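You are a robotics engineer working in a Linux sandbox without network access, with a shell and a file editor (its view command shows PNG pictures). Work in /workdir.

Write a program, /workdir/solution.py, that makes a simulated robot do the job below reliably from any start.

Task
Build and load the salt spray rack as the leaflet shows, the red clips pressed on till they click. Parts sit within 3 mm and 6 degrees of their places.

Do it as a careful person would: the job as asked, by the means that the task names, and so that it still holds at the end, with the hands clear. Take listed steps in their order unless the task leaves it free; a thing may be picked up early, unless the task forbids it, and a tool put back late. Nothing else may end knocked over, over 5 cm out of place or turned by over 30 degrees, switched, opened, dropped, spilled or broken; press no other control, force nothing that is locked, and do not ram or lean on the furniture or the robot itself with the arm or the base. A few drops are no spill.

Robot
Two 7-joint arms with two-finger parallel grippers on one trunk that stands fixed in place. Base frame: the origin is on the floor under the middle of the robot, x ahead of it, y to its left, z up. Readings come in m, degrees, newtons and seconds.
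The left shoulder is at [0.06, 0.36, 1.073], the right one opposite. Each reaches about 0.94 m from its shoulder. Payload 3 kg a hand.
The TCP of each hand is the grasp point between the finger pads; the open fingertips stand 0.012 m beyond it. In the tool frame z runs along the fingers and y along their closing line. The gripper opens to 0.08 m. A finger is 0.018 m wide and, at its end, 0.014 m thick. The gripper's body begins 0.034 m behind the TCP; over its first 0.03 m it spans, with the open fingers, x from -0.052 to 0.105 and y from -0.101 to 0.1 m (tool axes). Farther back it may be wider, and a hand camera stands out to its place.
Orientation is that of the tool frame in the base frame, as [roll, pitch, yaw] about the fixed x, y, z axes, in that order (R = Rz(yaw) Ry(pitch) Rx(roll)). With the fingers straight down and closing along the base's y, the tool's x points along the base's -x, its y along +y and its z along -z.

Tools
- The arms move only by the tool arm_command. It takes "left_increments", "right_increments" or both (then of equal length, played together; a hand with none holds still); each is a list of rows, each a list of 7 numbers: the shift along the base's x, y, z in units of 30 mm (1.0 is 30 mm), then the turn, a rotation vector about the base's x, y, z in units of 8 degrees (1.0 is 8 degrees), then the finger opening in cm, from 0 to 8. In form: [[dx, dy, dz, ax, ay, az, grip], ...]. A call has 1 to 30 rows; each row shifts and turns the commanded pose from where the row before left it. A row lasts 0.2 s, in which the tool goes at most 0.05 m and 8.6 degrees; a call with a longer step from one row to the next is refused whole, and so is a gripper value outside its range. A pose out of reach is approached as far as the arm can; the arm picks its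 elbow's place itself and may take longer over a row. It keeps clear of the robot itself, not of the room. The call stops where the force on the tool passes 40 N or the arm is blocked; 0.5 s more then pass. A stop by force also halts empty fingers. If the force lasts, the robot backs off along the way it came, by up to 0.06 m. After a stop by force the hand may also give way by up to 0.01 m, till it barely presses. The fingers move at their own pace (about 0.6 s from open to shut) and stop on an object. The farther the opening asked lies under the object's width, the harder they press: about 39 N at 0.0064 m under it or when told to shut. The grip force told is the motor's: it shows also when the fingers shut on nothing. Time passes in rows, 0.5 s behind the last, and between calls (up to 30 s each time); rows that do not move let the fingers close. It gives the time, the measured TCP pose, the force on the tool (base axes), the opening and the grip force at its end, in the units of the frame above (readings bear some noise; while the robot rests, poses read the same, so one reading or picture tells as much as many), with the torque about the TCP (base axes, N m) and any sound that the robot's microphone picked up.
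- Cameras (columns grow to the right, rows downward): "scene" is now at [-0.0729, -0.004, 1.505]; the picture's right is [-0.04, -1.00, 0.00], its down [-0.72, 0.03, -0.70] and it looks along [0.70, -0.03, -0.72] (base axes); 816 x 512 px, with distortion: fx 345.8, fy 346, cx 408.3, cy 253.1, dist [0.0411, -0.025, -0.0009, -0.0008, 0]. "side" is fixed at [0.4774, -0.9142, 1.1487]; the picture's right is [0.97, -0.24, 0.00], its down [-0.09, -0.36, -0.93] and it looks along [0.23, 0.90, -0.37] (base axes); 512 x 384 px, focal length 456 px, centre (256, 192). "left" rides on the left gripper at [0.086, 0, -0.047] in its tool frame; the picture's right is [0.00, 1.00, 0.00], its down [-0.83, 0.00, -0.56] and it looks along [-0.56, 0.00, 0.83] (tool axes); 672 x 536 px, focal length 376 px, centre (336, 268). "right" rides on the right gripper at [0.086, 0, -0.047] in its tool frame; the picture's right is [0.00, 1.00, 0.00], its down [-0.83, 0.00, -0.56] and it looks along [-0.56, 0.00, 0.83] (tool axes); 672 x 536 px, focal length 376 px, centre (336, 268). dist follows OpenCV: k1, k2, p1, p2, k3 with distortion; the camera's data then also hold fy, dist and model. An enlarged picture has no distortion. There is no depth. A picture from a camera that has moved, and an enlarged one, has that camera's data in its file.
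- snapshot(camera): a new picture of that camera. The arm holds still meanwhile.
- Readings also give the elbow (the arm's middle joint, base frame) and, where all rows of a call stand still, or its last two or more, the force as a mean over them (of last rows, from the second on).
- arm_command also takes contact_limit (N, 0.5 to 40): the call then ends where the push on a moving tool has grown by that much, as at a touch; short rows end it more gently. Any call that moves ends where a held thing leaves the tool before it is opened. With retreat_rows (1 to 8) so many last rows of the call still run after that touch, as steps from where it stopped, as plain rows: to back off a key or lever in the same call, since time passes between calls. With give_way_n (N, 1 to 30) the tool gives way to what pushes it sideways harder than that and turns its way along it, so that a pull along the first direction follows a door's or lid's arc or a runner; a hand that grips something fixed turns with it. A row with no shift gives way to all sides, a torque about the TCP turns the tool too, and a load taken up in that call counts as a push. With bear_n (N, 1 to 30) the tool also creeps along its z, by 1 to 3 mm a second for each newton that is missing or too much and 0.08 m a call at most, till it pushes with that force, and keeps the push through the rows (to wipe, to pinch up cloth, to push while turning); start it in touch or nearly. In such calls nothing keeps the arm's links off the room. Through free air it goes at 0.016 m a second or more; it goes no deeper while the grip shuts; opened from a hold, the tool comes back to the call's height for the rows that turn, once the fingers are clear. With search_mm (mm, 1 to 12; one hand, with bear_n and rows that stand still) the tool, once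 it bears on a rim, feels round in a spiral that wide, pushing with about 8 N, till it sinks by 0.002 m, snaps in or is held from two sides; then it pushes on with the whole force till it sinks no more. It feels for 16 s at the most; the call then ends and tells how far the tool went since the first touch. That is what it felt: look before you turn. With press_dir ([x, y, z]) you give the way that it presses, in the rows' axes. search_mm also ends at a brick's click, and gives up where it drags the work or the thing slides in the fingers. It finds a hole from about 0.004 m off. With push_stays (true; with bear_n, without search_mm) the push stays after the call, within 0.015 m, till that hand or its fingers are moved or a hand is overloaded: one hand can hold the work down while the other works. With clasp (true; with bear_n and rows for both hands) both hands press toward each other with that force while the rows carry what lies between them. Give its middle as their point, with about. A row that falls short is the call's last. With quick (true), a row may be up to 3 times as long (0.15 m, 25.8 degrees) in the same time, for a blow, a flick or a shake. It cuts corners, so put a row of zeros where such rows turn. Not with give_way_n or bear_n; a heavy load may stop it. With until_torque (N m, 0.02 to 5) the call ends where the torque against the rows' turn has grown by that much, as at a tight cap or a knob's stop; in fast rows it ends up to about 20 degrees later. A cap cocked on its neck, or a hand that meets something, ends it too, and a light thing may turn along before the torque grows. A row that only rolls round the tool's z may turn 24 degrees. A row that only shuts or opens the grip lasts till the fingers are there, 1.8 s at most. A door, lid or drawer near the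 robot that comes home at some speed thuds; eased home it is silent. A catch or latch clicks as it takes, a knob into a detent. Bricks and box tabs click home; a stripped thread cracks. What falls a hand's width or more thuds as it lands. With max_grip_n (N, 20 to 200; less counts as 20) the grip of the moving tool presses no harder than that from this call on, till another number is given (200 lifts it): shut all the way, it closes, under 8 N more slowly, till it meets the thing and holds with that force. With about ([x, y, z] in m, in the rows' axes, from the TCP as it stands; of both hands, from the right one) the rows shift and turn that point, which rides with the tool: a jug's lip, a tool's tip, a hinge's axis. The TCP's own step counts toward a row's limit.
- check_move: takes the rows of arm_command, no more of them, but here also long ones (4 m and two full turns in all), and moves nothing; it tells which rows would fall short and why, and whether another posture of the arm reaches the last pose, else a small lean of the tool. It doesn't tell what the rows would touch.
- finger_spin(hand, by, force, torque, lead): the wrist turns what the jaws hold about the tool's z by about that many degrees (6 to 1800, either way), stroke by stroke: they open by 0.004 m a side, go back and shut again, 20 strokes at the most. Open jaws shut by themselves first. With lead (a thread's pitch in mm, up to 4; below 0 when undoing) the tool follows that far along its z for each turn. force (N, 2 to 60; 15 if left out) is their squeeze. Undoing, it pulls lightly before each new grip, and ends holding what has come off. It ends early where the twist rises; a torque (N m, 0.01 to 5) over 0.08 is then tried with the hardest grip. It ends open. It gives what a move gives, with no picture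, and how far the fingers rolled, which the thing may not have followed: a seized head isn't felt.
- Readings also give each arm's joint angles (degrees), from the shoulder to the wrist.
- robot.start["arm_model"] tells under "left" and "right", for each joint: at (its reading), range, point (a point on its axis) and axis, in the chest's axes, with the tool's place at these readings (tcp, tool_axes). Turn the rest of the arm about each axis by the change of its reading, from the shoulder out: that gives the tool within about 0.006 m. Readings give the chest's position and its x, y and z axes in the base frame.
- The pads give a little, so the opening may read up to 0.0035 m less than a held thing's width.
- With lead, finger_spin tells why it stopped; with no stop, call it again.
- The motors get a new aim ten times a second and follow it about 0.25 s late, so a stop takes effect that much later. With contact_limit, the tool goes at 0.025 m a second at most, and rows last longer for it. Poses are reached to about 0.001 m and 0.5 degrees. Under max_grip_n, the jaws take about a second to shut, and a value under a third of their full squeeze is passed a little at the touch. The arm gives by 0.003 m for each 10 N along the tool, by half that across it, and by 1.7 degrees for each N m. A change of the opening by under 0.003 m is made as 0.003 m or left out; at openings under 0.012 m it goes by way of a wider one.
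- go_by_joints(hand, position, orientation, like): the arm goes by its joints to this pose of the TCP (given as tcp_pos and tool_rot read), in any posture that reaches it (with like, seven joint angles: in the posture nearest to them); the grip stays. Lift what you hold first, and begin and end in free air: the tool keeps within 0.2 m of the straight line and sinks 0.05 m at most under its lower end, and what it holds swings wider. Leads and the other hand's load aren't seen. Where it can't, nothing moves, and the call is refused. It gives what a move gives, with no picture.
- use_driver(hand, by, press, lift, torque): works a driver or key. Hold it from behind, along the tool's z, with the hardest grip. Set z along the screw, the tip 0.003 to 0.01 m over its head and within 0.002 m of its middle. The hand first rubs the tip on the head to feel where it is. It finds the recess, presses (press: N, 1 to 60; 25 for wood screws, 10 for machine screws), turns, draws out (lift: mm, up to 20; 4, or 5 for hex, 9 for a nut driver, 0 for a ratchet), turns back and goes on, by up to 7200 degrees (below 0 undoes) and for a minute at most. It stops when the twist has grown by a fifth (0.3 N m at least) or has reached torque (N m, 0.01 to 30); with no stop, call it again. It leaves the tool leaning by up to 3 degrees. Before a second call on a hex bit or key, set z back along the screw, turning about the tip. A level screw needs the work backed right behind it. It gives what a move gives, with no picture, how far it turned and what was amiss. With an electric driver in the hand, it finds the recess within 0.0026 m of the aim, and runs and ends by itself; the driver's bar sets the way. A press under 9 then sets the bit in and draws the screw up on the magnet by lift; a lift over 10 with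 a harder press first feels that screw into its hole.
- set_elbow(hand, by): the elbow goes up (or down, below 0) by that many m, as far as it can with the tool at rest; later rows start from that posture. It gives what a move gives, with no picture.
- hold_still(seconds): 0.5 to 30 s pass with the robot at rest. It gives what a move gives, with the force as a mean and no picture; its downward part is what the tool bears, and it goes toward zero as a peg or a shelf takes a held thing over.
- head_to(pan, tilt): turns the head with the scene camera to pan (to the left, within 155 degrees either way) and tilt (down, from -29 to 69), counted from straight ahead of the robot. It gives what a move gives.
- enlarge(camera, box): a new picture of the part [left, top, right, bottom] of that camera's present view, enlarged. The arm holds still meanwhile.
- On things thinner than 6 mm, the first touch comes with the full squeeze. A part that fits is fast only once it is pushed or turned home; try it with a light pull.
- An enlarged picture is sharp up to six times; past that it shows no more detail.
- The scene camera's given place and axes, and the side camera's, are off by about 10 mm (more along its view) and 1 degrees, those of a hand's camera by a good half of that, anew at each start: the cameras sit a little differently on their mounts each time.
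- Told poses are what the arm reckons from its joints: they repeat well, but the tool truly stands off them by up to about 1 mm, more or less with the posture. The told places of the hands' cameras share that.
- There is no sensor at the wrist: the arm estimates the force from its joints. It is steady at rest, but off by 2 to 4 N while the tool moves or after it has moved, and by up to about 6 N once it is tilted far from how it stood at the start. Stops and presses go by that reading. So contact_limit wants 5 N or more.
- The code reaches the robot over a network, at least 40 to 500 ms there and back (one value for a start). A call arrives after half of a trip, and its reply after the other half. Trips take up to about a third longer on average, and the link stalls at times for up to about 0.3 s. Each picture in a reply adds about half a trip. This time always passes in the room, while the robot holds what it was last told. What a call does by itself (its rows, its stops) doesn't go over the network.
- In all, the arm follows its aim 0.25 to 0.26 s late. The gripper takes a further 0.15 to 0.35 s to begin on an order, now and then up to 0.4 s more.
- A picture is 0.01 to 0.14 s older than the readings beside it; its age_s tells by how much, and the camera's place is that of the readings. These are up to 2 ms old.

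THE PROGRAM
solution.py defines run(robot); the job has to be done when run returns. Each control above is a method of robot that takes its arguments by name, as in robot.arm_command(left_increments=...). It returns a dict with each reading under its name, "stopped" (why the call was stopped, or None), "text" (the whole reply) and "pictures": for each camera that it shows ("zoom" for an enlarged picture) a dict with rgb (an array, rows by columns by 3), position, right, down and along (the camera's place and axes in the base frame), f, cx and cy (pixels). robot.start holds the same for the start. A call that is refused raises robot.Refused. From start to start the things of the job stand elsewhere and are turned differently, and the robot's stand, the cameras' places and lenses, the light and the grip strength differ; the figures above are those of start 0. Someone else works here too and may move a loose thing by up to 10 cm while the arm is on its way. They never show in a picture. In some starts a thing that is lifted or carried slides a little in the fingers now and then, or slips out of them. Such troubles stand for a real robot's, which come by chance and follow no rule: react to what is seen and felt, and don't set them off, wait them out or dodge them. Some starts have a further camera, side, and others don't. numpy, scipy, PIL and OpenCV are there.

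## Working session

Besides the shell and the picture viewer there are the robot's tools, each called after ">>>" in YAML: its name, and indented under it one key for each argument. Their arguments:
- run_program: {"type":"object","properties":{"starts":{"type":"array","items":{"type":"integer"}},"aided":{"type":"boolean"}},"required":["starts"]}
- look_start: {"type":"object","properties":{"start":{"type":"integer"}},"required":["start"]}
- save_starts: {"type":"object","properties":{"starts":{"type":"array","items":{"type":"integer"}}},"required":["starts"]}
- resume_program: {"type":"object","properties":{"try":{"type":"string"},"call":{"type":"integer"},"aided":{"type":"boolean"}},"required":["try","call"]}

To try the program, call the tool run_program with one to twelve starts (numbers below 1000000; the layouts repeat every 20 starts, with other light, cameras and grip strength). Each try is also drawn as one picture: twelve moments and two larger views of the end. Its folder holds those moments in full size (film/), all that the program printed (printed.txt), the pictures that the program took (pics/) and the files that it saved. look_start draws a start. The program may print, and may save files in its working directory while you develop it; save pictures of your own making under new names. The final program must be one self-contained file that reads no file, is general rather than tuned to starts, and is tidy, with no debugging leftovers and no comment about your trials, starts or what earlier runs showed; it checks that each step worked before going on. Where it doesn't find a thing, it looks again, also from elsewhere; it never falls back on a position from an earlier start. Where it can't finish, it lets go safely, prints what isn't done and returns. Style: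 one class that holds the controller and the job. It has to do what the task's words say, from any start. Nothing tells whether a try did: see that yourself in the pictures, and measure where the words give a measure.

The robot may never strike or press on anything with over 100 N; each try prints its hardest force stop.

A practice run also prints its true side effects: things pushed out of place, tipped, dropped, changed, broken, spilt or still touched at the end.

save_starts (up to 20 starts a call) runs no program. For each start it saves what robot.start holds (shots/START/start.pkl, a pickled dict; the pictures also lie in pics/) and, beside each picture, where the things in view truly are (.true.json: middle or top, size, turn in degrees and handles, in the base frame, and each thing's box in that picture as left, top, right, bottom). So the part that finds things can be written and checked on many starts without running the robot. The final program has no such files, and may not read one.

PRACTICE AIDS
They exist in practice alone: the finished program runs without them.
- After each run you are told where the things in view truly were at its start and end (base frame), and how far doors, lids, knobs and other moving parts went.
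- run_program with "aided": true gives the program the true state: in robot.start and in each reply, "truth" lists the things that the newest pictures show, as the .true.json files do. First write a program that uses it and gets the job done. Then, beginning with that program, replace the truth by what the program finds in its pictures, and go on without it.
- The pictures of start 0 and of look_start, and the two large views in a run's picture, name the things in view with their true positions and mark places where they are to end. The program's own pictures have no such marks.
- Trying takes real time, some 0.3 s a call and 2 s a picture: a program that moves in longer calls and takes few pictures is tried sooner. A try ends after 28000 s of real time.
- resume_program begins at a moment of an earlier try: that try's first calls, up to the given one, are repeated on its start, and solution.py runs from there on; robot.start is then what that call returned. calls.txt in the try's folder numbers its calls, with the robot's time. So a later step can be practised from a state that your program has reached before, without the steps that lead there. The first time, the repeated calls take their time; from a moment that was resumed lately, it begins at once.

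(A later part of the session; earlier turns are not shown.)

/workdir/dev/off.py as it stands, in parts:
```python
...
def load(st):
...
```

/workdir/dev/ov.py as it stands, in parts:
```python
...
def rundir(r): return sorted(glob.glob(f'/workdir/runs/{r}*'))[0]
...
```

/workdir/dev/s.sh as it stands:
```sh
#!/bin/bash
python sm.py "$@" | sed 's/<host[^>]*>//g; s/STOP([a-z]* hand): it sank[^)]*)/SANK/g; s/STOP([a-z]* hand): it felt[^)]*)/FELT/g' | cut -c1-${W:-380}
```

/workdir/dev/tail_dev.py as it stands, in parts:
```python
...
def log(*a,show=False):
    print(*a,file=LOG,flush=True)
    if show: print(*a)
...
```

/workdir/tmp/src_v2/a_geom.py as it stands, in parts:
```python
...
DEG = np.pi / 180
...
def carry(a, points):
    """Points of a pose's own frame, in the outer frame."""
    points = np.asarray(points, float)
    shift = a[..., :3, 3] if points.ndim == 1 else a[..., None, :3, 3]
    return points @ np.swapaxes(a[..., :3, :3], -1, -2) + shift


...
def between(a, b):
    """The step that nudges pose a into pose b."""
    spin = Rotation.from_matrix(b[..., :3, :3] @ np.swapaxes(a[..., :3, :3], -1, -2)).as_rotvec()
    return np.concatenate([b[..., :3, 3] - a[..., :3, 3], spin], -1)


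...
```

```bash
cd /workdir/dev && export OMP_NUM_THREADS=1; grep -E "^TAKE.*give \[ *-?[0-9]+ +-?[1-9][0-9]*\]" ../runs/01[5-9]*/log.txt | cut -c9-140; cat > t1.py <<'E'
from ck import *
for r,a,c in(('019_start61',None,None),('019_start76',None,None),('019_start78',None,None)):
    run=rundir(r); L=open(run+'/log.txt').read().split('\n')
    for i,l in enumerate(L):
        if l.startswith('DRAG'):
            n0=[int(x.split()[1]) for x in L[:i] if x.startswith('CHECKPOINT')][-1]
            n1=[int(x.split()[1]) for x in L[i:] if x.startswith('CHECKPOINT')][0]
            v0=max(int(os.path.basename(f)[1:-4]) for f in glob.glob(run+'/v*.pkl') if int(os.path.basename(f)[1:-4])<n1)
            print(r,l)
            for n in sorted(int(os.path.basename(f)[1:-4]) for f in glob.glob(run+'/v*.pkl')):
                if n0-3<n<n1+12:
                    d=pickle.load(open(f'{run}/v{n}.pkl','rb'))
                    print('  ',n,[(np.round(carry(p,(0,0,0.006)),3).tolist(),round(np.degrees(np.arctan2(p[1,1],p[0,1]))%180),np.round(p[2,:3],1).tolist()) for k,p,s in d['things'] if k=='bar' and s is None])
E
python t1.py
```

```text
016_start24/log.txt:TAKE left clip cost 33.7 lean 40 give [-4 30] lift 1.1 open 35 at [0.88  0.189 0.757]
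017_start31/log.txt:TAKE left bar cost 22.3 lean 28 give [ 4 45] lift 0.0 open 70 at [0.9   0.448 0.764]
018_start56/log.txt:TAKE left bar cost 51.9 lean 41 give [-12  30] lift 1.7 open 58 at [0.9   0.298 0.762]
018_start58/log.txt:TAKE left bar cost 62.0 lean 51 give [-12  45] lift 3.1 open 70 at [0.9   0.235 0.764]
018_start58/log.txt:TAKE left bar cost 67.5 lean 40 give [ 4 45] lift 4.5 open 70 at [0.914 0.223 0.761]
019_start73/log.txt:TAKE left bar cost 25.3 lean 40 give [-4 15] lift 2.5 open 43 at [0.894 0.235 0.759]
019_start73/log.txt:TAKE right black bolt cost 36.9 lean 28 give [  0 -45] lift 4.3 open 56 at [ 0.783 -0.462  0.762]
019_start74/log.txt:TAKE left bar cost 33.3 lean 30 give [  4 -45] lift 2.9 open 70 at [0.921 0.283 0.759]
019_start74/log.txt:TAKE left bar cost 31.0 lean 41 give [  8 -30] lift 4.8 open 50 at [0.933 0.275 0.761]
019_start61 DRAG l bar cost 16 [0.909 0.299 0.769] [-57.  85.   0.] l24
   111 [([0.929, 0.231, 0.746], 109, [0.0, 0.0, -1.0]), ([0.794, -0.098, 0.827], 90, [-0.1, -0.0, 1.0])]
   118 []
   120 []
   122 []
   124 [([0.883, 0.319, 0.747], 117, [0.0, 0.0, -1.0])]
019_start61 DRAG r funnel cost 8 [ 0.925 -0.346  0.808] [-31.  31.   0.] l49
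   336 []
   344 []
   346 []
   348 []
   350 []
019_start76 DRAG l bar cost 24 [0.898 0.312 0.776] [-27.  82.   0.] l23
   93 [([0.793, -0.05, 0.824], 90, [-0.1, 0.0, 1.0]), ([0.905, 0.251, 0.75], 98, [-0.3, 0.0, 0.9])]
   100 []
   102 []
   104 []
019_start76 DRAG l bar cost 29 [0.897 0.39  0.77 ] [-60.  94.   0.] l23
   100 []
   102 []
   104 []
   112 []
   114 []
   116 []
   118 [([0.838, 0.422, 0.746], 109, [-0.0, 0.0, -1.0])]
019_start78 DRAG l bar cost 24 [0.908 0.224 0.773] [-10. 125.   0.] l27
   119 [([0.844, -0.103, 0.824], 90, [0.1, -0.0, 1.0]), ([0.899, 0.138, 0.751], 90, [-0.4, 0.0, 0.9])]
   128 []
   130 []
   132 []
   135 [([0.905, 0.263, 0.746], 103, [0.0, 0.0, -1.0])]
```

```bash
cd /workdir/dev && for s in 61 78 73 74 76; do W=420 ./s.sh 019_start$s | grep -v "beside the bar"; done
```

```text
== 019_start61
 survey done, missing []
#37 r cheek c3.7 l30 (0.689,0.208) | seat l29 LEFT@[0.8183, -0.1807, 0.8719] SETBACK #45 the hand was stopped on its way
#46 r cheek c0.2 l10 (0.802,-0.139) | seat l9 <base 0.88 1.7mm 0deg>
#66 l cheek c1.1 l20 (0.695,0.272) | seat l19 <base 0.89 2.0mm 0deg> short 14.3 short 0.7
#83 l bar c4.5 l30 (0.801,0.204) | seat l30  short 3.6 short 3.6 short 3.7 short 3.8 short 3.7 short 3.7 short 3.8 short 3.6 short 3.7
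#111 DRAG l bar cost 16 [0.909 0.299 0.769] [-57.  85.   0.] l24
#116 l bar c22.4 l13[8 0] (0.882,0.319) <held 0.91 0.4mm 8deg> | park l13 (0.627,-0.119)
#133 r bar c3.3 l10 (0.628,-0.094) <confirm 0.57 1.1mm 1deg> SETBACK #137 the bar is not where it was
#138 r bar c3.9 l10 (0.657,-0.073) | seat l10 <base 0.69 2.1mm 0deg>   short 5.3 short 5.4 short 5.3 short 2.7 short 3.2 short 3.1 short 2.4 short 1.9
#185 l clip c4.8 l45 (0.647,-0.18) | seat l45 <base 0.87 1.8mm 0deg> short 2.6 snap(Fz 4.5)
#200 l clip c22.9 l40[-4  0] (0.689,0.336) | park l51 (0.633,-0.123)
#211 r clip c4.7 l50 (0.642,-0.128) | seat l40 short 2.9 snap(Fz 5.2)
#227 r zinc bolt c4.6 l20 (0.728,-0.471) | seat l19 <base 0.65 1.8mm 0deg>
#322 r collector c0.0 l0 (0.786,-0.291) | seat l0 short 11.0 short 1.7
#336 DRAG r funnel cost 8 [ 0.925 -0.346  0.808] [-31.  31.   0.] l49
#359 r funnel c2.2 l37 (0.776,-0.328) <confirm 0.88 3.6mm 1deg> | seat l30
#373 seated 15 of 15, calls 382, sim 963 s, real 1580 s
== 019_start78
 survey done, missing []
#45 r yellow bolt c12.2 l9 (0.767,-0.231) <confirm 0.86 2.3mm 1deg> | park l16 (0.715,-0.543)
#71 l cheek c1.2 l20 (0.695,0.25) | seat l19 <base 0.87 1.6mm 0deg>
#98 r bar c2.4 l10 (0.656,-0.105) <held 0.94 1.8mm 1deg> | seat l11 <base 0.75 3.1mm 0deg>  short 5.8 short 2.0 short 2.7 short 1.9
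#119 DRAG l bar cost 24 [0.908 0.224 0.773] [-10. 125.   0.] l27
#126 l bar c14.3 l31[-8  0] (0.894,0.309) | seat l30   short 14.6 short 14.6 short 14.6 short 14.2 short 14.3 short 14.4 short 1.7 <base 0.82 3.6mm 0deg>
#155 l clip c20.1 l46 (0.626,0.095) <confirm 0.63 1.7mm 2deg> <held 0.68 1.6mm 10deg> | park l50 (0.666,0.332)
#167 l clip c5.3 l50 (0.652,0.329) <confirm 0.17 0.8mm 0deg> SETBACK #170 the clip is not where it was
#171 l clip c3.8 l50 (0.651,0.318) | seat l40 short 3.3 snap(Fz 7.7)
#202 r clip c4.2 l55 (0.652,-0.032) | seat l35 <base 0.69 4.4mm 1deg> short 8.9 short 8.8 SANK short 2.0 snap(Fz 3.1) <base 0.56 0.8mm 0deg>
#221 r zinc bolt c4.5 l20 (0.688,-0.491) <confirm 0.89 1.2mm 4deg> | seat l20 <base 0.65 3.5mm 1deg>
#234 r yellow bolt c2.4 l15 (0.63,-0.269) | seat l15  <base 0.72 2.1mm 0deg>
#287 r yellow bolt c13.0 l46 (0.715,-0.545) | seat l39 <sits yellow bolt 0.88 0.2mm 3deg>
#314 r collector c0.0 l0 (0.785,-0.291) | seat l0 <base 0.70 1.8mm 0deg>
#327 r funnel c2.8 l30 (0.935,-0.309) | seat l30 <base 0.78 1.5mm 0deg>
#341 <sits yellow bolt 0.80 0.9mm 4deg> <sits black bolt 0.71 1.5mm 3deg> seated 15 of 15, calls 350, sim 908 s, real 1483 s
== 019_start73
 survey done, missing []
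#79 l bar c25.3 l40[-4 15] (0.894,0.235)
#86 l bar c14.4 l31[-4  0] (0.896,0.232) <held 0.92 0.6mm 3deg> | seat l31  
#144 l clip c3.8 l55 (0.643,0.375) | seat l35 short 3.2 snap(Fz -1.1)
#227 r black bolt c36.9 l28[  0 -45] (0.783,-0.462)
#234 r black bolt c19.4 l28 (0.781,-0.463) | seat l60 <base 0.00 0.0mm 0deg> <sits black bolt 0.61 0.8mm 2deg>
#268 r collector c0.0 l0 (0.712,-0.243) | seat l0 <sits collector 0.89 2.4mm 1deg>
#284 r funnel c0.0 l0 (0.625,-0.472) | seat l0 
#298 <sits collector 0.82 2.6mm 1deg> <sits zinc bolt 0.65 1.0mm 2deg> <sits black bolt 0.76 0.8mm 16deg>
#318 seated 15 of 15, calls 327, sim 890 s, real 1374 s
== 019_start74
 survey done, missing []
#53 l cheek c0.2 l10 (0.676,0.426) | seat l9 short 14.7 short 14.6 SANK short 0.7
#81 l bar c33.3 l30[  4 -45] (0.921,0.283)
#87 l bar c31.0 l41[  8 -30] (0.933,0.275)
#100 STUCK no bar can be found and taken seated 3 of 15, calls 108, sim 300 s, real 470 s
== 019_start76
 survey done, missing []
#48 r cheek c7.6 l40 (0.664,0.264) <confirm 0.91 2.2mm 1deg> | seat l41
#62 l cheek c0.7 l20 (0.688,0.332) | seat l20 <base 0.85 2.1mm 0deg>
#79 l bar c2.3 l20 (0.804,0.288) | seat l21  short 9.1 short 1.0
#93 DRAG l bar cost 24 [0.898 0.312 0.776] [-27.  82.   0.] l23
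#98 DRAG l bar cost 29 [0.897 0.39  0.77 ] [-60.  94.   0.] l23
```

```bash
cd /workdir/dev && export OMP_NUM_THREADS=1; cat > bt.py <<'E'
"""bt.py RUN: base estimates over time"""
from ov import *
run=rundir(sys.argv[1])
for n in sorted(int(os.path.basename(f)[1:-5]) for f in glob.glob(run+'/v*.fits')):
    d=pickle.load(open(f'{run}/v{n}.pkl','rb')); fits=[]
    with open(f'{run}/v{n}.fits','rb') as f:
        while True:
            try: fits.append(pickle.load(f))
            except EOFError: break
    for w,k,p in fits:
        if w=='base':
            c=np.array(d['pic']['along']); print(n,d['hand'][0],np.round(p[:3,3]*1000,1),np.round(between(np.eye(4),p)[3:]/DEG,2),'along',np.round(c,2),[w+' '+k for w,k,p in fits if w in('held','sits')][:1])
print({h:(np.round(l['pose'][:3,3]*1000,1),np.round(between(np.eye(4),l['pose'])[3:]/DEG,2)) for h,l in d['lenses'].items()})
E
python bt.py 019_start78; awk '/CHECKPOINT 98/,/CHECKPOINT 155/' ../runs/019_start78/log.txt | grep -v "look" | cut -c1-200 | sed 's/j \[.*\] |/|/'
```

```text
66 r [ 791.2 -101.   739.2] [ 0.01  0.02 -0.13] along [-0.24  0.   -0.97] ['held cheek']
71 r [ 791.3 -101.1  739.2] [ 0.04  0.01 -0.14] along [-0.24  0.   -0.97] ['sits cheek']
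82 l [790.6 -99.6 739.5] [ 0.02  0.01 -0.13] along [-0.26 -0.   -0.97] ['held cheek']
87 l [790.8 -99.3 739.6] [ 0.02  0.   -0.09] along [-0.26  0.01 -0.97] ['sits cheek']
108 r [ 789.8 -102.1  738.6] [ 0.01 -0.05 -0.07] along [ 0.05  0.69 -0.72] ['held bar']
119 r [ 789.8 -102.1  738.7] [ 0.06 -0.06 -0.08] along [ 0.05  0.69 -0.72] ['sits bar']
141 l [ 790.7 -102.6  738.5] [ 0.06 -0.07 -0.08] along [-0.    0.07 -1.  ] ['held bar']
155 l [791.  -99.  738.9] [ 0.06 -0.04 -0.06] along [ 0.    0.07 -1.  ] ['sits bar']
185 l [791.3 -99.7 738.9] [ 0.07 -0.05 -0.08] along [ 0.96  0.02 -0.28] ['held clip']
191 l [791.5 -99.6 738.6] [ 0.04 -0.04 -0.09] along [ 0.96 -0.   -0.28] []
213 r [ 787.3 -100.8  738. ] [-0.01  0.03 -0.76] along [ 0.94  0.01 -0.35] ['held clip']
221 r [ 787.3 -101.1  737.3] [ 0.08  0.05 -0.67] along [ 0.93 -0.01 -0.36] []
229 r [ 790.5 -101.4  738.4] [ 0.03  0.07 -0.04] along [-0.25 -0.01 -0.97] ['held zinc bolt']
234 r [ 790.4 -101.1  738.8] [ 0.03  0.11 -0.06] along [-0.25 -0.02 -0.97] ['sits zinc bolt']
242 r [ 790.7 -101.3  738.5] [ 0.02  0.14 -0.07] along [ 0.76  0.   -0.65] ['held yellow bolt']
247 r [ 788.6 -101.1  738.4] [ 0.05  0.12 -0.13] along [ 0.76  0.01 -0.65] ['sits yellow bolt']
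256 r [ 789.4 -101.7  738.3] [ 0.11  0.09 -0.11] along [ 0.38  0.65 -0.66] ['held black bolt']
261 r [ 789.6 -101.5  738.1] [ 0.24  0.09 -0.1 ] along [ 0.36  0.66 -0.66] ['sits black bolt']
269 r [ 789.1 -100.4  738.2] [ 0.18  0.09 -0.11] along [ 0.34 -0.6  -0.72] ['held zinc bolt']
274 r [ 789.2 -100.4  738.2] [ 0.11  0.08 -0.13] along [ 0.34 -0.61 -0.71] ['sits zinc bolt']
282 r [ 790.2 -101.4  738.3] [ 0.16  0.07 -0.14] along [-0.39  0.65 -0.65] ['held black bolt']
287 r [ 790.1 -101.7  738.2] [ 0.21  0.06 -0.14] along [-0.39  0.65 -0.65] ['sits black bolt']
296 r [ 789.3 -101.6  737.9] [ 0.16 -0.03 -0.1 ] along [ 0.83  0.48 -0.28] ['held yellow bolt']
301 r [ 789.4 -101.6  737.8] [ 0.15 -0.05 -0.09] along [ 0.83  0.49 -0.27] ['sits yellow bolt']
309 r [ 789.  -101.2  738.4] [ 0.14 -0.03 -0.05] along [ 0.53  0.   -0.85] ['held panel']
314 r [ 789.1 -101.2  738.4] [ 0.16 -0.03 -0.04] along [ 0.53 -0.   -0.85] ['sits panel']
322 r [ 790.7 -101.1  737.9] [ 0.17 -0.05 -0.08] along [-0.56  0.   -0.83] ['held collector']
327 r [ 790.8 -101.2  737.8] [ 0.16 -0.02 -0.1 ] along [-0.56  0.   -0.83] ['sits collector']
336 r [ 789.5 -101.8  737.7] [ 0.17 -0.1  -0.07] along [ 0.78  0.45 -0.44] ['held funnel']
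341 r [ 789.4 -101.7  737.6] [ 0.18 -0.16 -0.05] along [ 0.78  0.45 -0.43] ['sits funnel']
343 r [ 789.6 -101.   737.6] [ 0.2  -0.18 -0.06] along [ 0.38 -0.44 -0.81] ['sits funnel']
{'left': (array([-2.5,  1.8, -7.6]), array([-0.22,  0.36,  0.49])), 'right': (array([-5.3,  7.1, -2.7]), array([-1.01,  0.11, -0.4 ]))}
CHECKPOINT 98
TAKE right bar cost 2.4 lean 10 give [0 0] lift 0.0 open 34 at [ 0.656 -0.105  0.754]
  #99 263s arm_c l n=28  pos [0.4185, 0.4508, 1.0721] F [0.4, -0.7, 0.6] op 0.0342 gf 0.0 |   
  #100 265s go_by r n=0 {'hand': 'right', 'position': [0.6298999999999999, -0.3601, 1.0131], 'orientation': [180.0, 0.0, 120.00000000000001], 'like': [0.004081051258230091, 7.236454697643729, -9.56722
  #101 272s arm_c r n=27  pos [0.6555, -0.1041, 0.7849] F [-0.4, -0.5, 1.3] op 0.0338 gf 0.0 |   
   confirm bar share 0.84 moved [-0.5 -1.2 -0.1] [-0.3  0.1  0.1]
  #103 275s arm_c r n=8 {'contact_limit': 7} pos [0.6552, -0.1035, 0.7551] F [0.1, 1.2, 1.0] op 0.0338 gf 0.1 |   
  #104 276s arm_c r n=1 {'max_grip_n': 200} pos [0.6552, -0.1035, 0.7551] F [0.3, 1.1, 1.0] op 0.0252 gf 49.8 |   
  #105 278s arm_c r n=10  pos [0.6549, -0.1035, 0.8047] F [0.1, -0.8, -2.2] op 0.0252 gf 50.1 |   
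   held bar share 0.94 moved [ 0.1 -1.8 -0.1] [ 0.5  0.2 -0.2]
PUT  seat cost 1.7 lean 11 give [-4  0] lift 0.0 open 34 at [ 0.844 -0.122  0.831]
  #107 282s arm_c r n=14  pos [0.8442, -0.1202, 0.8565] F [0.8, 1.0, 0.7] op 0.0252 gf 49.6 |   
   held bar share 0.93 moved [ 0.  0. -0.] [0. 0. 0.]
   base base share 0.75 moved [-1.  -2.8 -1. ] [-0.  -0.1  0. ]
   host cheek share 0.81 moved [-0.  -0.4 -0.2] [ 0.7 -0.2 -0.5]
   host cheek share 0.56 moved [0.7 0.4 0.1] [-0.1  0.1 -0.1]
  #109 284s arm_c r n=6  pos [0.8442, -0.1237, 0.8478] F [0.4, 1.5, -0.4] op 0.0252 gf 50.3 |   
  #110 287s arm_c r n=8 {'contact_limit': 10} pos [0.8444, -0.1231, 0.8374] F [-0.6, 0.8, -1.5] op 0.0252 gf 49.8 | stopped in row 8 (right hand): the force on the tool
   inserted short 5.8 miss [-0.7  0.  -5.8] [-0.7  0.2  0.1]
  #111 288s arm_c r n=4 {'contact_limit': 10} pos [0.8439, -0.1225, 0.8336] F [-1.5, -0.6, 3.0] op 0.0252 gf 49.7 |   
   inserted short 2.0 miss [ 0.5 -0.6 -2. ] [ 0.4 -0.   0.1]
  #112 290s arm_c r n=5  pos [0.8441, -0.1224, 0.8345] F [-1.7, -0.7, -1.3] op 0.0252 gf 49.6 |   
  #113 291s arm_c r n=3 {'contact_limit': 10} pos [0.8437, -0.1222, 0.8343] F [-3.6, -0.5, 4.8] op 0.0252 gf 49.8 |   
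   inserted short 2.7 miss [-0.   0.3 -2.7] [-0.   0.2  0.1]
  #114 292s arm_c r n=5  pos [0.8438, -0.1242, 0.8347] F [-2.7, 1.5, 0.4] op 0.0252 gf 50.2 |   
  #115 293s arm_c r n=3 {'contact_limit': 10} pos [0.8438, -0.1238, 0.8335] F [-3.6, -0.1, 4.3] op 0.0252 gf 50.1 |   
   inserted short 1.9 miss [-0.1 -0.5 -1.9] [ 0.6 -0.2 -0.1]
  #116 294s arm_c r n=2  pos [0.8433, -0.124, 0.8338] F [-1.5, 0.0, 1.6] op 0.0252 gf 50.3 |   
  #117 296s arm_c r n=1  pos [0.8443, -0.1241, 0.8338] F [0.1, -1.2, 1.2] op 0.0342 gf 0.1 |   
  #118 297s arm_c r n=4  pos [0.844, -0.1238, 0.8632] F [1.6, 0.9, -0.8] op 0.0342 gf 0.0 |   
   base base share 0.85 moved [ 0.1 -0.1  0.1] [ 0. -0. -0.]
   sits bar share 0.96 moved [ 0.2 -0.3  0.2] [0.2 0.3 0.2]
CHECKPOINT 119
DRAG l bar cost 24 [0.908 0.224 0.773] [-10. 125.   0.] l27
  #120 326s arm_c r n=26  pos [0.4191, -0.4471, 1.0748] F [1.2, -0.3, 0.1] op 0.0342 gf 0.2 |   
  #121 329s go_by l n=0 {'hand': 'left', 'position': [0.6298999999999999, 0.3599, 1.0131], 'orientation': [180.0, 0.0, 120.00000000000001], 'like': [0.009951226766909882, 7.2363173414427475, 3.7442627
  #122 334s arm_c l n=20  pos [0.9085, 0.2244, 0.7975] F [1.3, -0.6, 2.8] op 0.0 gf 36.4 |   
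  #123 337s arm_c l n=11 {'contact_limit': 6} pos [0.9082, 0.2238, 0.7717] F [0.6, -0.7, 4.9] op 0.0 gf 36.1 |   
  #124 342s arm_c l n=24 {'bear_n': 8, 'press_dir': [0, 0, -1]} pos [0.8968, 0.3478, 0.7689] F [-0.1, 0.1, 4.9] op 0.0 gf 36.7 |   
  #125 343s arm_c l n=1  pos [0.8968, 0.3478, 0.7689] F [0.3, 0.4, 4.7] op 0.0 gf 36.7 |   
  #126 344s arm_c l n=4  pos [0.897, 0.3483, 0.7982] F [1.3, -0.8, 1.3] op 0.0 gf 36.5 |   
CHECKPOINT 126
  #127 347s arm_c l n=12  pos [0.8169, 0.2638, 0.9326] F [-0.2, -0.8, 2.0] op 0.0796 gf 0.0 |   
  #129 353s arm_c l n=22  pos [0.8671, 0.3397, 0.9283] F [0.1, -1.0, 3.2] op 0.0796 gf 0.2 |   
  #131 357s arm_c l n=17  pos [0.8769, 0.202, 0.9367] F [2.3, 0.5, 3.2] op 0.0796 gf 0.1 |   
TAKE left bar cost 14.3 lean 31 give [-8  0] lift 3.2 open 38 at [0.894 0.309 0.76 ]
  #133 367s arm_c l n=30  pos [0.8892, 0.2747, 0.8417] F [0.1, -1.7, 2.7] op 0.0378 gf 0.0 |   
  #134 371s arm_c l n=20  pos [0.8937, 0.3085, 0.789] F [0.2, -2.5, 3.2] op 0.0378 gf 0.1 |   
   confirm bar share 0.95 moved [-0.8  0.1  0.2] [-0.   0.2  0. ]
  #136 374s arm_c l n=8 {'contact_limit': 7} pos [0.8926, 0.3082, 0.76] F [0.3, -1.3, 4.9] op 0.0378 gf 0.1 |   
  #137 375s arm_c l n=1 {'max_grip_n': 200} pos [0.8926, 0.3083, 0.7604] F [1.4, -2.2, 4.3] op 0.0252 gf 50.2 |   
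  #138 378s arm_c l n=10  pos [0.8922, 0.309, 0.8097] F [0.9, -0.7, 0.7] op 0.0252 gf 49.9 |   
   held bar share 0.93 moved [-0.1 -0.1 -0.1] [ 0.3 -0.3 -0.6]
PUT  seat cost 3.1 lean 30 give [0 0] lift 0.0 open 34 at [ 0.792 -0.056  0.836]
  #140 382s arm_c l n=18  pos [0.7913, -0.0574, 0.8591] F [0.7, -1.0, 1.3] op 0.0252 gf 49.9 |   
   held bar share 0.91 moved [-0.   0.   0.1] [-0.1  0.3  0. ]
   base base share 0.62 moved [ 0.9 -0.5 -0.1] [-0. -0.  0.]
   host cheek share 0.00 moved [0. 0. 0.] [0. 0. 0.]
   host cheek share 0.14 moved [0.7 0.5 0.1] [-0.2  0.1  0.1]
  #142 384s arm_c l n=5  pos [0.7925, -0.056, 0.8514] F [-0.7, -0.9, 2.2] op 0.0252 gf 50.0 |   
  #143 385s arm_c l n=8 {'contact_limit': 10} pos [0.7941, -0.0561, 0.8502] F [0.2, -1.3, 1.2] op 0.0252 gf 50.0 | stopped in row 5 (left hand): the force on the tool ch
   inserted short 14.6 miss [ -1.6  -0.2 -14.6] [0.1 0.3 0.3]
  #144 387s arm_c l n=7 {'contact_limit': 10} pos [0.7939, -0.056, 0.8502] F [0.0, -2.4, 2.8] op 0.0252 gf 50.3 | stopped in row 4 (left hand): the force on the tool cha
   inserted short 14.6 miss [  0.2  -0.1 -14.6] [ 0.2 -0.2  0.3]
  #145 388s arm_c l n=5  pos [0.7919, -0.055, 0.853] F [0.2, -1.3, 0.9] op 0.0252 gf 50.0 |   
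  #146 390s arm_c l n=8 {'contact_limit': 10} pos [0.7925, -0.0553, 0.8502] F [0.0, -1.5, 1.6] op 0.0248 gf 50.3 | stopped in row 6 (left hand): the force on the tool ch
   inserted short 14.6 miss [  0.    0.2 -14.6] [-0.2  0.7 -0.2]
  #147 392s arm_c l n=7 {'contact_limit': 10} pos [0.7919, -0.0544, 0.8498] F [0.4, -1.2, 1.1] op 0.0252 gf 50.1 | stopped in row 4 (left hand): the force on the tool ch
   inserted short 14.2 miss [  0.6  -0.9 -14.2] [ 0.2 -0.  -0.2]
  #148 393s arm_c l n=5  pos [0.7921, -0.0582, 0.8532] F [0.7, -0.8, 1.6] op 0.0252 gf 50.1 |   
  #149 395s arm_c l n=9 {'contact_limit': 10} pos [0.7928, -0.0579, 0.8499] F [0.8, 0.4, 2.9] op 0.0252 gf 49.9 | stopped in row 6 (left hand): the force on the tool cha
   inserted short 14.3 miss [ -0.3   0.4 -14.3] [-0.1  0.4  0.2]
  #150 396s arm_c l n=7 {'contact_limit': 10} pos [0.7931, -0.0582, 0.85] F [1.6, -0.9, 2.0] op 0.0252 gf 50.1 | stopped in row 5 (left hand): the force on the tool chan
   inserted short 14.4 miss [ -0.3   0.3 -14.4] [-0.2 -0.1 -0.2]
  #151 398s arm_c l n=5  pos [0.7913, -0.0535, 0.8528] F [1.0, -1.6, -0.1] op 0.0252 gf 49.8 |   
  #152 400s arm_c l n=8 {'contact_limit': 10} pos [0.7932, -0.0546, 0.8373] F [-3.3, -0.6, 5.6] op 0.0252 gf 49.9 |   
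   inserted short 1.7 miss [-0.7  0.7 -1.7] [0.  0.1 0.1]
  #153 402s arm_c l n=1  pos [0.7931, -0.0546, 0.8372] F [-0.5, -0.8, 2.3] op 0.0342 gf 0.0 |   
  #154 403s arm_c l n=4  pos [0.7934, -0.0539, 0.8652] F [1.1, -1.1, 1.2] op 0.0342 gf 0.1 |   
   base base share 0.82 moved [0.3 3.6 0.4] [0. 0. 0.]
   sits bar share 0.96 moved [ 0.6 -1.2  1.4] [-0.3  0.6 -0. ]
CHECKPOINT 155
```

```bash
cd /workdir && cat src/c_vision.py src/f_search.py; cat dev/off.py | head -50
```

```text
# ---------------------------------------------------------------------------------------------
# Pictures: fitting the edges of a shape
# ---------------------------------------------------------------------------------------------

def make_view(picture, lens):
    """A picture with its camera's pose and the strength of its edges in every direction."""
    axes = np.array([picture["right"], picture["down"], picture["along"]]).T
    told = pose(picture["position"], Rotation.from_matrix(axes).as_matrix())
    rgb = cv2.GaussianBlur(picture["rgb"].astype(np.float32), (0, 0), 1.0)
    light = np.log(rgb + 40)
    gx, gy = (cv2.Sobel(light, cv2.CV_32F, *d, scale=1 / 8) for d in ((1, 0), (0, 1)))
    slant = np.dstack([(gx * gx - gy * gy).sum(2), 2 * (gx * gy).sum(2)])
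    noise = np.sqrt(np.percentile(norm(slant[::3, ::3]), 40))
    return Record(rgb=rgb.round().astype(np.uint8), slant=slant, faint=max(0.008, 3 * noise), fingers=[],
                  told=told, lens=lens, sway=Record(pose=np.eye(4)), camera=told @ lens.pose, f=picture["f"],
                  centre=np.array([picture["cx"], picture["cy"]]) - 0.5, size=np.array(rgb.shape[1::-1]))


def project(view, points):
    """Pixels and depths of points."""
    local = (points - view.camera[:3, 3]) @ view.camera[:3, :3]
    depth = np.maximum(local[..., 2], 0.01)
    return local[..., :2] / depth[..., None] * view.f + view.centre, depth


def in_frame(view, pixels, border=3):
    return ((pixels > border) & (pixels < view.size - 1 - border)).all(-1)


def sample(image, pixels):
    """Values of an image at a two-dimensional array of pixels; zero outside."""
    return cv2.remap(image, pixels.astype(np.float32), None, cv2.INTER_LINEAR)


def pick(image, pixels):
    """Values of an image at any array of pixels; zero outside."""
    flat = pixels.reshape(-1, 2)
    values = sample(image, np.resize(flat, (len(flat) // 2000 + 1, 2000, 2)))
    return values.reshape(-1, *image.shape[2:])[:len(flat)].reshape(pixels.shape[:-1] + image.shape[2:])


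def seen_edges(view, form, where, others=()):
    """The points on the edges of a shape that a view shows, with their normals in the picture."""
    edges, eye = form.edges, view.camera[:3, 3]
    sight = unit(carry(inverse(where), eye) - edges.at)
    c1, c2 = (sight * edges.n1).sum(1), (sight * edges.n2).sum(1)
    rim = c1 * c2 < 0
    keep = np.flatnonzero((rim | edges.sharp & (np.maximum(c1, c2) > 0.15))
                          & (np.abs((sight * edges.along).sum(1)) < 0.95))
    points = carry(where, edges.at[keep])
    show = in_frame(view, project(view, points)[0])
    show &= ~hidden(points, eye, [Record(shape=form, pose=where)], -0.03 * MM)
    show &= ~hidden(points, eye, others, 0.3 * MM) & ~hidden(points, eye, view.fingers, 1.2 * MM)
    keep, points = keep[show], points[show]
    pixels, depth = project(view, points)
    along = unit(project(view, points + 0.1 * MM * edges.along[keep] @ where[:3, :3].T)[0] - pixels)
    return Record(at=edges.at[keep], pixels=pixels, normal=along[:, ::-1] * (1, -1),
                  scale=view.f / depth, rim=rim[keep])


def find_edges(view, seen, reach):
    """For each point, the strongest edges across it within reach: offsets in pixels, and trust."""
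    span = int(np.clip(reach * seen.scale.mean(), 4, 90))
    steps = np.arange(-span, span + 1)
    nx, ny = seen.normal.T[:, :, None]
    line = seen.pixels[:, None] + steps[:, None] * seen.normal[:, None]
    side = (seen.normal[:, ::-1] * (1, -1))[:, None]
    slant = np.mean([sample(view.slant, line + k * side) for k in (-2, 0, 2)], 0)
    power = np.sqrt(np.maximum(slant[..., 0] * (nx * nx - ny * ny) + slant[..., 1] * 2 * nx * ny, 0))
    before, here, after = power[:, :-2], power[:, 1:-1], power[:, 2:]
    peaks = np.where((here >= before) & (here > after) & (here > view.faint), here, 0)
    best = np.argsort(-peaks, 1)[:, :5]
    before, here, after, peaks = (np.take_along_axis(a, best, 1) for a in (before, here, after, peaks))
    offsets = steps[1:-1][best] + (after - before) / np.maximum(4 * here - 2 * before - 2 * after, 1e-9)
    return np.where(peaks > 0, offsets, 1e3), peaks / (peaks + 4 * view.faint)


def edge_terms(view, seen, found, where, blur):
    """Residuals of a shape's edge points, their weights, and how they follow a shift of the points."""
    offsets, trust = found
    points = carry(where, seen.at)
    pixels, depth = project(view, points)
    misses = offsets - ((pixels - seen.pixels) * seen.normal).sum(1)[:, None]
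    sigma = np.maximum(blur * seen.scale, 0.8)
    votes = trust * np.exp(-0.5 * (misses / sigma[:, None]) ** 2)
    best = votes.argmax(1)[:, None]
    miss, vote = (np.take_along_axis(a, best, 1)[:, 0] for a in (misses, votes))
    pull = np.c_[seen.normal * view.f, -((pixels - view.centre) * seen.normal).sum(1)] / depth[:, None]
    return points, miss, vote / (votes.sum(1) + 0.15) / sigma ** 2, pull @ view.camera[:3, :3].T


def fit(views, form, start, reach, others=(), slack=None, about=None):
    """The pose near start at which a shape's edges best meet those of the views.

    slack holds the expected errors of start, as a shift and a turn in the frame about, or in its
    own. Returns the pose and the share of the visible edges that the pictures confirm."""
    slack = np.repeat([2 * reach, 0.3], 3) if slack is None else np.asarray(slack)
    about, lever = start if about is None else about, np.eye(6)
    lever[:3, 3:] = np.cross(np.eye(3), start[:3, 3] - about[:3, 3])
    hold = np.kron(np.eye(2), about[:3, :3].T) @ lever / slack[:, None]
    where = start
    while True:
        looks = [(v, seen_edges(v, form, where, others)) for v in views]
        looks = [(v, s, find_edges(v, s, reach)) for v, s in looks if len(s.at) > 5]
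        if not looks:
            return start, 0.0
        for blur in reach * np.array([0.6, 0.5, 0.4, 0.3, 0.25]):
            matrix, vector = hold.T @ hold, hold.T @ hold @ between(where, start)
            for view, seen, found in looks:
                points, miss, weight, pull = edge_terms(view, seen, found, where, blur)
                slope = np.c_[pull, np.cross(points - where[:3, 3], pull)]
                weight = weight * min(1, 40 / len(weight))
                matrix += slope.T @ (slope * weight[:, None])
                vector += slope.T @ (miss * weight)
            where = nudged(where, np.linalg.solve(matrix, vector))
        if reach < 1.5 * MM:
            return where, support(views, form, where, others)
        reach *= 0.55


def support(views, form, where, others=()):
    """The share of a shape's visible edges that have an edge of the picture right beside them."""
    hits, count = 0, 0
    for view in views:
        seen = seen_edges(view, form, where, others)
        if len(seen.at) > 5:
            offsets, _ = find_edges(view, seen, 1.5 * MM)
            weight = np.where(seen.rim, 1, 0.4)
            hits += weight @ (np.abs(offsets).min(1) < np.maximum(0.7 * MM * seen.scale, 1.2))
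            count += weight.sum()
    return hits / (count + 10)


def adjust(views, things, reaches, pad_views=()):
    """Moves some level things, the cameras on their mounts and each single view a little,
    till the things' edges meet those of the views and the pads' edges those of the pad views."""
    pads = Record(shape=OPEN_PADS, pose=np.eye(4))
    pairs = [(v, t, [o for o in things if o is not t]) for v, t in product(views, things)
             if norm(v.told[:3, 3] - t.pose[:3, 3]) < 0.6] + [(v, pads, []) for v in pad_views]
    unknowns = {id(t): (t, t.pose, (0.05, 0.05, 0.01, 1e-4, 1e-4, 0.3)) for t in things}
    for view in views:
        unknowns[id(view.lens)] = view.lens, np.eye(4), np.repeat([6 * MM, 0.7 * DEG], 3)
        unknowns[id(view.sway)] = view.sway, np.eye(4), np.repeat([0.6 * MM, 0.1 * DEG], 3)
    slots = {key: 6 * i + np.arange(6) for i, key in enumerate(unknowns)}
    hold = np.concatenate([slack for _, _, slack in unknowns.values()]) ** -2
    for reach in np.array(reaches) * MM:
        looks = [(v, t, seen_edges(v, t.shape, t.pose, others)) for v, t, others in pairs]
        looks = [(v, t, s, find_edges(v, s, reach)) for v, t, s in looks if len(s.at) > 5]
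        for blur in reach * np.array([0.6, 0.45, 0.35, 0.25]):
            matrix = np.diag(hold)
            vector = hold * np.concatenate([between(u.pose, start) for u, start, _ in unknowns.values()])
            for view, thing, seen, found in looks:
                points, miss, weight, pull = edge_terms(view, seen, found, thing.pose, blur / (4 if thing is pads else 1))
                by_thing = np.c_[pull, np.cross(points - thing.pose[:3, 3], pull)]
                by_camera = -np.c_[pull @ view.told[:3, :3], np.cross(points - view.camera[:3, 3], pull) @ view.told[:3, :3]]
                moved = [(u, s) for u, s in ((thing, by_thing), (view.lens, by_camera), (view.sway, by_camera)) if id(u) in slots]
                columns, slope = np.concatenate([slots[id(u)] for u, _ in moved]), np.hstack([s for _, s in moved])
                weight = weight * min(1, 40 / len(weight))
                matrix[np.ix_(columns, columns)] += slope.T @ (slope * weight[:, None])
                vector[columns] += slope.T @ (miss * weight)
            for (unknown, _, _), step in zip(unknowns.values(), np.linalg.solve(matrix, vector).reshape(-1, 6)):
                unknown.pose = nudged(unknown.pose, step)
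            for view in [*views, *pad_views]:
                view.camera = view.told @ view.lens.pose @ view.sway.pose


def pad_view(views):
    """What one camera's views with the fingers wide open have in common, in the tool's frame.
    Shifts the camera on its mount to where the pads fit it best."""
    lens = views[0].lens
    view = Record(**{**vars(views[0]), "slant": np.median([v.slant for v in views], 0), "fingers": [],
                     "told": CAMERA, "camera": CAMERA @ lens.pose, "sway": Record(pose=np.eye(4))})
    seen = seen_edges(view, OPEN_PADS, np.eye(4))
    shifts = np.mgrid[-5:5:0.4, -3:3:0.3, -6:6:0.4].reshape(3, -1).T * MM
    nx, ny = seen.normal[::2].T
    slant = pick(view.slant, project(view, seen.at[::2] - shifts[:, None])[0])
    power = np.sqrt(np.maximum(slant[..., 0] * (nx * nx - ny * ny) + slant[..., 1] * 2 * nx * ny, 0))
    lens.pose = pose(shifts[(power / (power + 0.05)).mean(1).argmax()] @ CAMERA[:3, :3]) @ lens.pose
    for each in [view, *views]:
        each.camera = each.told @ lens.pose @ each.sway.pose
    return view


# ---------------------------------------------------------------------------------------------
# Searching pictures for a thing whose pose is not known
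# ---------------------------------------------------------------------------------------------

# Hue and its leeway in degrees, then the ranges of strength and of lightness against the grey base.
COLOURS = dict(red=(-8, 25, (0.3, 9), (-9, 9)), orange=(-48, 17, (0.6, 9), (-9, 9)),
               yellow=(-80, 13, (0.45, 9), (-9, 9)), wood=(-56, 22, (0.2, 0.6), (-9, 9)),
               blue=(128, 40, (0.15, 9), (-9, 9)), green=(-148, 35, (0.18, 9), (-9, 9)),
               grey=(0, 999, (-1, 0.17), (-0.6, 9)), white=(0, 999, (-1, 0.19), (0.2, 9)),
               black=(0, 999, (-1, 0.33), (-9, -0.5)), cream=(-45, 35, (0.02, 0.22), (-0.5, 9)),
               mirror=(-56, 130, (-1, 0.6), (-1.1, 9)))
LEVEL = np.array([1, 1, 0, 0, 0, 1])


def tint(view, colour):
    """How well each pixel of a view shows a colour, from 0 to 1."""
    r, g, b = (np.log(view.rgb.astype(np.float32) + 12) - np.log(view.lens.grey + 12).astype(np.float32)).transpose(2, 0, 1)
    hue, leeway, strength, lightness = COLOURS[colour]
    off = np.abs((np.arctan2(b - g, r - g) / DEG - hue + 180) % 360 - 180)
    s, light = np.hypot(r - g, b - g), np.maximum(np.maximum(r, g), b)
    margins = (leeway - off) / 8, (s - strength[0]) / 0.08, (strength[1] - s) / 0.08, \
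        (light - lightness[0]) / 0.2, (lightness[1] - light) / 0.2
    return np.clip(np.min(margins, 0) + 0.5, 0, 1).astype(np.float32)


def cover(view, things, grow):
    """The pixels in which a view shows some things, grown by a few."""
    mask = np.zeros(view.rgb.shape[:2], np.uint8)
    for thing in things:
        for piece in thing.shape.pieces:
            pixels = project(view, carry(thing.pose, piece.faces.reshape(-1, 3)))[0]
            cv2.fillConvexPoly(mask, cv2.convexHull(np.rint(pixels).astype(np.int32)), 1)
    return cv2.dilate(mask, np.ones((2 * grow + 1,) * 2, np.uint8))


def without(view, things):
    """A view with the edges of some known things wiped out."""
    mask = np.zeros(view.rgb.shape[:2], np.uint8)
    for thing in things:
        seen = seen_edges(view, thing.shape, thing.pose, [t for t in things if t is not thing])
        half = seen.normal[:, ::-1] * (1, -1) * (thing.shape.step / 2 * seen.scale)[:, None]
        cv2.polylines(mask, np.rint(np.stack([seen.pixels - half, seen.pixels + half], 1)).astype(np.int32), False, 1, 4)
    return Record(**{**vars(view), "slant": view.slant * (1 - mask)[..., None]})


def clues(view, colour, known, blur):
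    """What a view shows beside some known things: a colour, the run of its edges, their nearness."""
    lines = view.slant / (norm(view.slant)[..., None] + (2.5 * view.faint) ** 2)
    near = cv2.dilate(norm(lines), np.ones((8 * blur + 3,) * 2, np.uint8))
    layers = np.dstack([tint(view, colour), 1.6 * blur * cv2.GaussianBlur(lines, (0, 0), 1.5 * blur), near])
    free = 1 - (cover(view, view.fingers, 10) | cover(view, known, 1)).astype(np.float32)
    return Record(view=view, layers=layers * free[..., None], free=free)


def likeness(evidence, form, poses):
    """How well each of many poses of a shape agrees with the views in its colour and in its edges."""
    edges = form.edges
    some = np.random.default_rng(0).permutation(len(edges.at))[:260]
    at, along, n1, n2, sharp = (a[some] for a in (edges.at, edges.along, edges.n1, edges.n2, edges.sharp))
    points, ahead, skin = carry(poses, at), carry(poses, at + 0.1 * MM * along), carry(poses, form.skin[:40])
    sums = np.zeros((4, len(poses)))
    for clue in evidence:
        pixels = project(clue.view, skin)[0]
        sums[:2] += pick(clue.layers, pixels)[..., 0].sum(1), pick(clue.free, pixels).sum(1)
        eye = carry(inverse(poses), clue.view.camera[:3, 3])
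        c1, c2 = eye @ n1.T - (at * n1).sum(1), eye @ n2.T - (at * n2).sum(1)
        shown = np.nonzero((c1 * c2 < 0) | sharp & (np.minimum(c1, c2) > 0))
        pixels = project(clue.view, points[shown])[0]
        dx, dy = unit(project(clue.view, ahead[shown])[0] - pixels).T
        weight, seen = np.where(c1[shown] * c2[shown] < 0, 1, 0.4), pick(clue.layers, pixels)
        agree = np.minimum(seen[:, 1] * (dy * dy - dx * dx) - seen[:, 2] * 2 * dx * dy, 1.2)
        sums[2:] += [np.bincount(shown[0], weight * a, len(poses)) for a in (agree, pick(clue.free, pixels))]
    return sums[0] / (sums[1] + 20), sums[2] / (sums[3] + 20)


def heat_map(evidence, grid):
    """How well the views agree on the colour, with edges near, at the points of a grid."""
    votes, voters = 0, 0
    for clue in evidence:
        pixels = project(clue.view, grid)[0]
        votes += pick(clue.layers[..., 0] * clue.layers[..., 3], pixels)
        voters += pick(clue.free, pixels)
    return ndimage.gaussian_filter((votes / (voters + 0.7)) ** 4, 0.7)


def best_guess(evidence, kind, spot, bench):
    """The likeliest pose of a kind of thing that takes in a spot, bred from random ones."""
    form, count = kind.shape, 1200
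    free = LEVEL if kind.fixture else np.ones(6)
    size, middle = norm(form.high - form.low), (form.high + form.low) / 2
    flips = pose(middle) @ (turn(Z, [90, 180, 270]) if kind.fixture else turn(np.eye(3), 180)) @ pose(-middle)
    lean = RANDOM.normal(0, 20, count) * (RANDOM.random(count) < 0.3) * free[3]
    poses = turn(Z, RANDOM.uniform(0, 360, count)) @ turn(X, lean) @ turn(Z, RANDOM.uniform(0, 360, count)) \
        @ kind.rests[RANDOM.integers(len(kind.rests), size=count)]
    inside = form.skin[RANDOM.integers(len(form.skin), size=count)]
    poses = pose(spot + RANDOM.normal(0, 3 * MM, (count, 3))) @ poses @ pose(-inside)
    height = lowest(form, poses) - bench
    poses[:, 2, 3] += np.clip(height, 0, 0.1 * free[2]) * (RANDOM.random(count) < 0.7) - height
    for spread in (0.12, 0.08, 0.06, 0.04, 0.03, 0.02, 0.01):
        best = poses[np.argsort(-np.add(*likeness(evidence, form, poses)))[:20]]
        steps = RANDOM.normal(0, spread, (200, 6)) * free * np.r_[0.3 * (form.high - form.low) + 0.3 * size, 2, 2, 2]
        steps *= RANDOM.random((200, 6)) < 0.45
        moves = pose(middle + steps[:, :3], Rotation.from_rotvec(steps[:, 3:]).as_matrix()) @ pose(-middle)
        poses = np.concatenate([best, np.repeat(best, 10, 0) @ moves, *(best[:6, None] @ flips)])
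        poses[:, 2, 3] += np.maximum(0, bench - lowest(form, poses))
    return poses[np.add(*likeness(evidence, form, poses)).argmax()]


def standing_guesses(evidence, form, grid):
    """The likeliest of the places of a grid for a round thing that stands upright."""
    heat = sum(heat_map(evidence, grid + share * form.high[2] * Z) for share in (0.5, 0.95))
    spots = grid.reshape(-1, 3)[np.argsort(-heat.ravel())[:1500]]
    scores = np.add(*likeness(evidence, form, pose(spots)))
    for _ in range(4):
        best = spots[scores.argmax()]
        scores[norm(spots - best) < 0.015] = -1
        yield pose(best)


def levelled(kind, where):
    """A part's pose, tipped into the nearest of the ways it can lie, on the same ground."""
    ups = (kind.rests[:, None] @ kind.twins)[..., 2, :3].reshape(-1, 3) @ where[:3, :3].T
    up, middle = ups[ups[:, 2].argmax()], carry(where, (kind.shape.low + kind.shape.high) / 2)
    tipped = pose(middle) @ turn(unit(np.cross(up, Z)), np.arccos(min(up[2], 1)) / DEG) @ pose(-middle) @ where
    return pose(Z * (lowest(kind.shape, where) - lowest(kind.shape, tipped))) @ tipped


def polish(views, kind, guess, others):
    """Fits a part from a guess, and from the poses that it is easily mistaken for. Returns the
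    best pose and its support."""
    first = fit(views, kind.shape, guess, 3 * MM, others)
    starts = [levelled(kind, first[0]), *(first[0] @ other for other in kind.lookalikes)]
    fits = [first] + [fit(views, kind.shape, s, 3 * MM, others) for s in starts if norm(between(s, first[0])) > 0.004]
    return max(fits, key=lambda f: f[1] + 0.02 * f[0][2, 2])


def settled(kind, where, heights):
    """A part's pose, put exactly flat on the ground under it if it nearly lies so."""
    flat = levelled(kind, where)
    points = carry(flat, kind.shape.edges.at)
    flat[2, 3] -= headroom(heights, points[points[:, 2] < points[:, 2].min() + 0.5 * MM])
    apart = norm(carry(flat, kind.shape.corners) - carry(where, kind.shape.corners)).max()
    return flat if apart < 2.5 * MM else where
import sys, os, pickle, glob, json, time
sys.path.insert(0,'/workdir/dev')
from util import *
S=globals()
exec(build())
class Fake:
    def __init__(s,start): s.start=start
def load(st):
    f=sorted(glob.glob(f'/workdir/runs/00[789]_start{st}/survey.pkl'))[-1]
    d=pickle.load(open(f,'rb'))
    b=RackBuilder(Fake(pickle.load(open(f'/workdir/shots/{st}/start.pkl','rb'))))
    for h in HANDS: b.lenses[h]=Record(pose=d['cams'][h]['mount'],grey=d['cams'][h]['grey'],f=b.lenses[h].f)
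    views=[]
    for p,h,fs in zip(d['pics'],d['hands'],d['fingers']):
        v=make_view(p,b.lenses[h]); v.fingers=[Record(shape=FINGER,pose=v.told@inverse(CAMERA)@q) for q in finger_poses(0.08)]; v.raw=p['rgb']; v.hand=h; views.append(v)
    b.base=Record(kind=RACK_BASE,shape=BASE,pose=d['base'],seat=None); b.bench=d['base'][2,3]; b.things=[b.base]
    return b,views
NAMES={'rack cheek':'cheek','hanger bar':'bar','zinc sample bolt':'zinc bolt','passivated sample bolt':'yellow bolt','oxide sample bolt':'black bolt','fog collector':'collector','fog funnel':'funnel','reference panel':'panel','locking clip':'clip','specimen board':'specimen board','frame board':'frame board'}
def truth(st):
    out=[]
    for f in glob.glob(f'/workdir/shots/{st}/pics/*.true.json'):
        for t in json.load(open(f))['things']:
            if not any(o['name']==t['name'] and o['centre']==t['centre'] for o in out): out.append(t)
    return out
def centre(t):
    return carry(t.pose,(t.shape.low+t.shape.high)/2)
def compare(st,things,verbose=True):
    T=[t for t in truth(st) if t['name'] in NAMES]; bad=0; errs=[]
    for t in T:
        mine=[m for m in things if m.kind.name==NAMES[t['name']]]
        if not mine: print('   MISSING',t['name'],t['centre']); bad+=1; continue
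        def cen(m):
            c=carry(m.pose,m.shape.corners); return [(c.min(0)+c.max(0))/2, centre(m)]
        m=min(mine,key=lambda m:min(norm(c-t['centre']) for c in cen(m)))
        e=min(((c-t['centre']) for c in cen(m)),key=norm)*1000
        tilt=np.degrees(np.arccos(np.clip(m.pose[2,2],-1,1)))
        tt=t['tilt']
        dt=min(abs(tilt-tt),abs(180-tilt-tt) if m.kind.name in('bar','panel') else 999)
        errs.append(norm(e))
        if norm(e)>3 or dt>6: print('   OFF',t['name'],t['centre'],np.round(e,1),'tilt %.0f vs %s'%(tilt,tt)); bad+=1
    return bad,errs

def calibrated(st):
    b,views=load(st); pv=[]
    for k,h in enumerate(HANDS):
        vs=views[8*k:8*k+4]
        pv.append(pad_view(views[8*k:8*k+8])); adjust(vs,[Record(shape=BASE,pose=b.base.pose)],(4,3,2,1.3),pv[-1:])
    for v in views: v.camera=v.told@v.lens.pose@v.sway.pose
    return b,views,pv
def restore(b,st):
```

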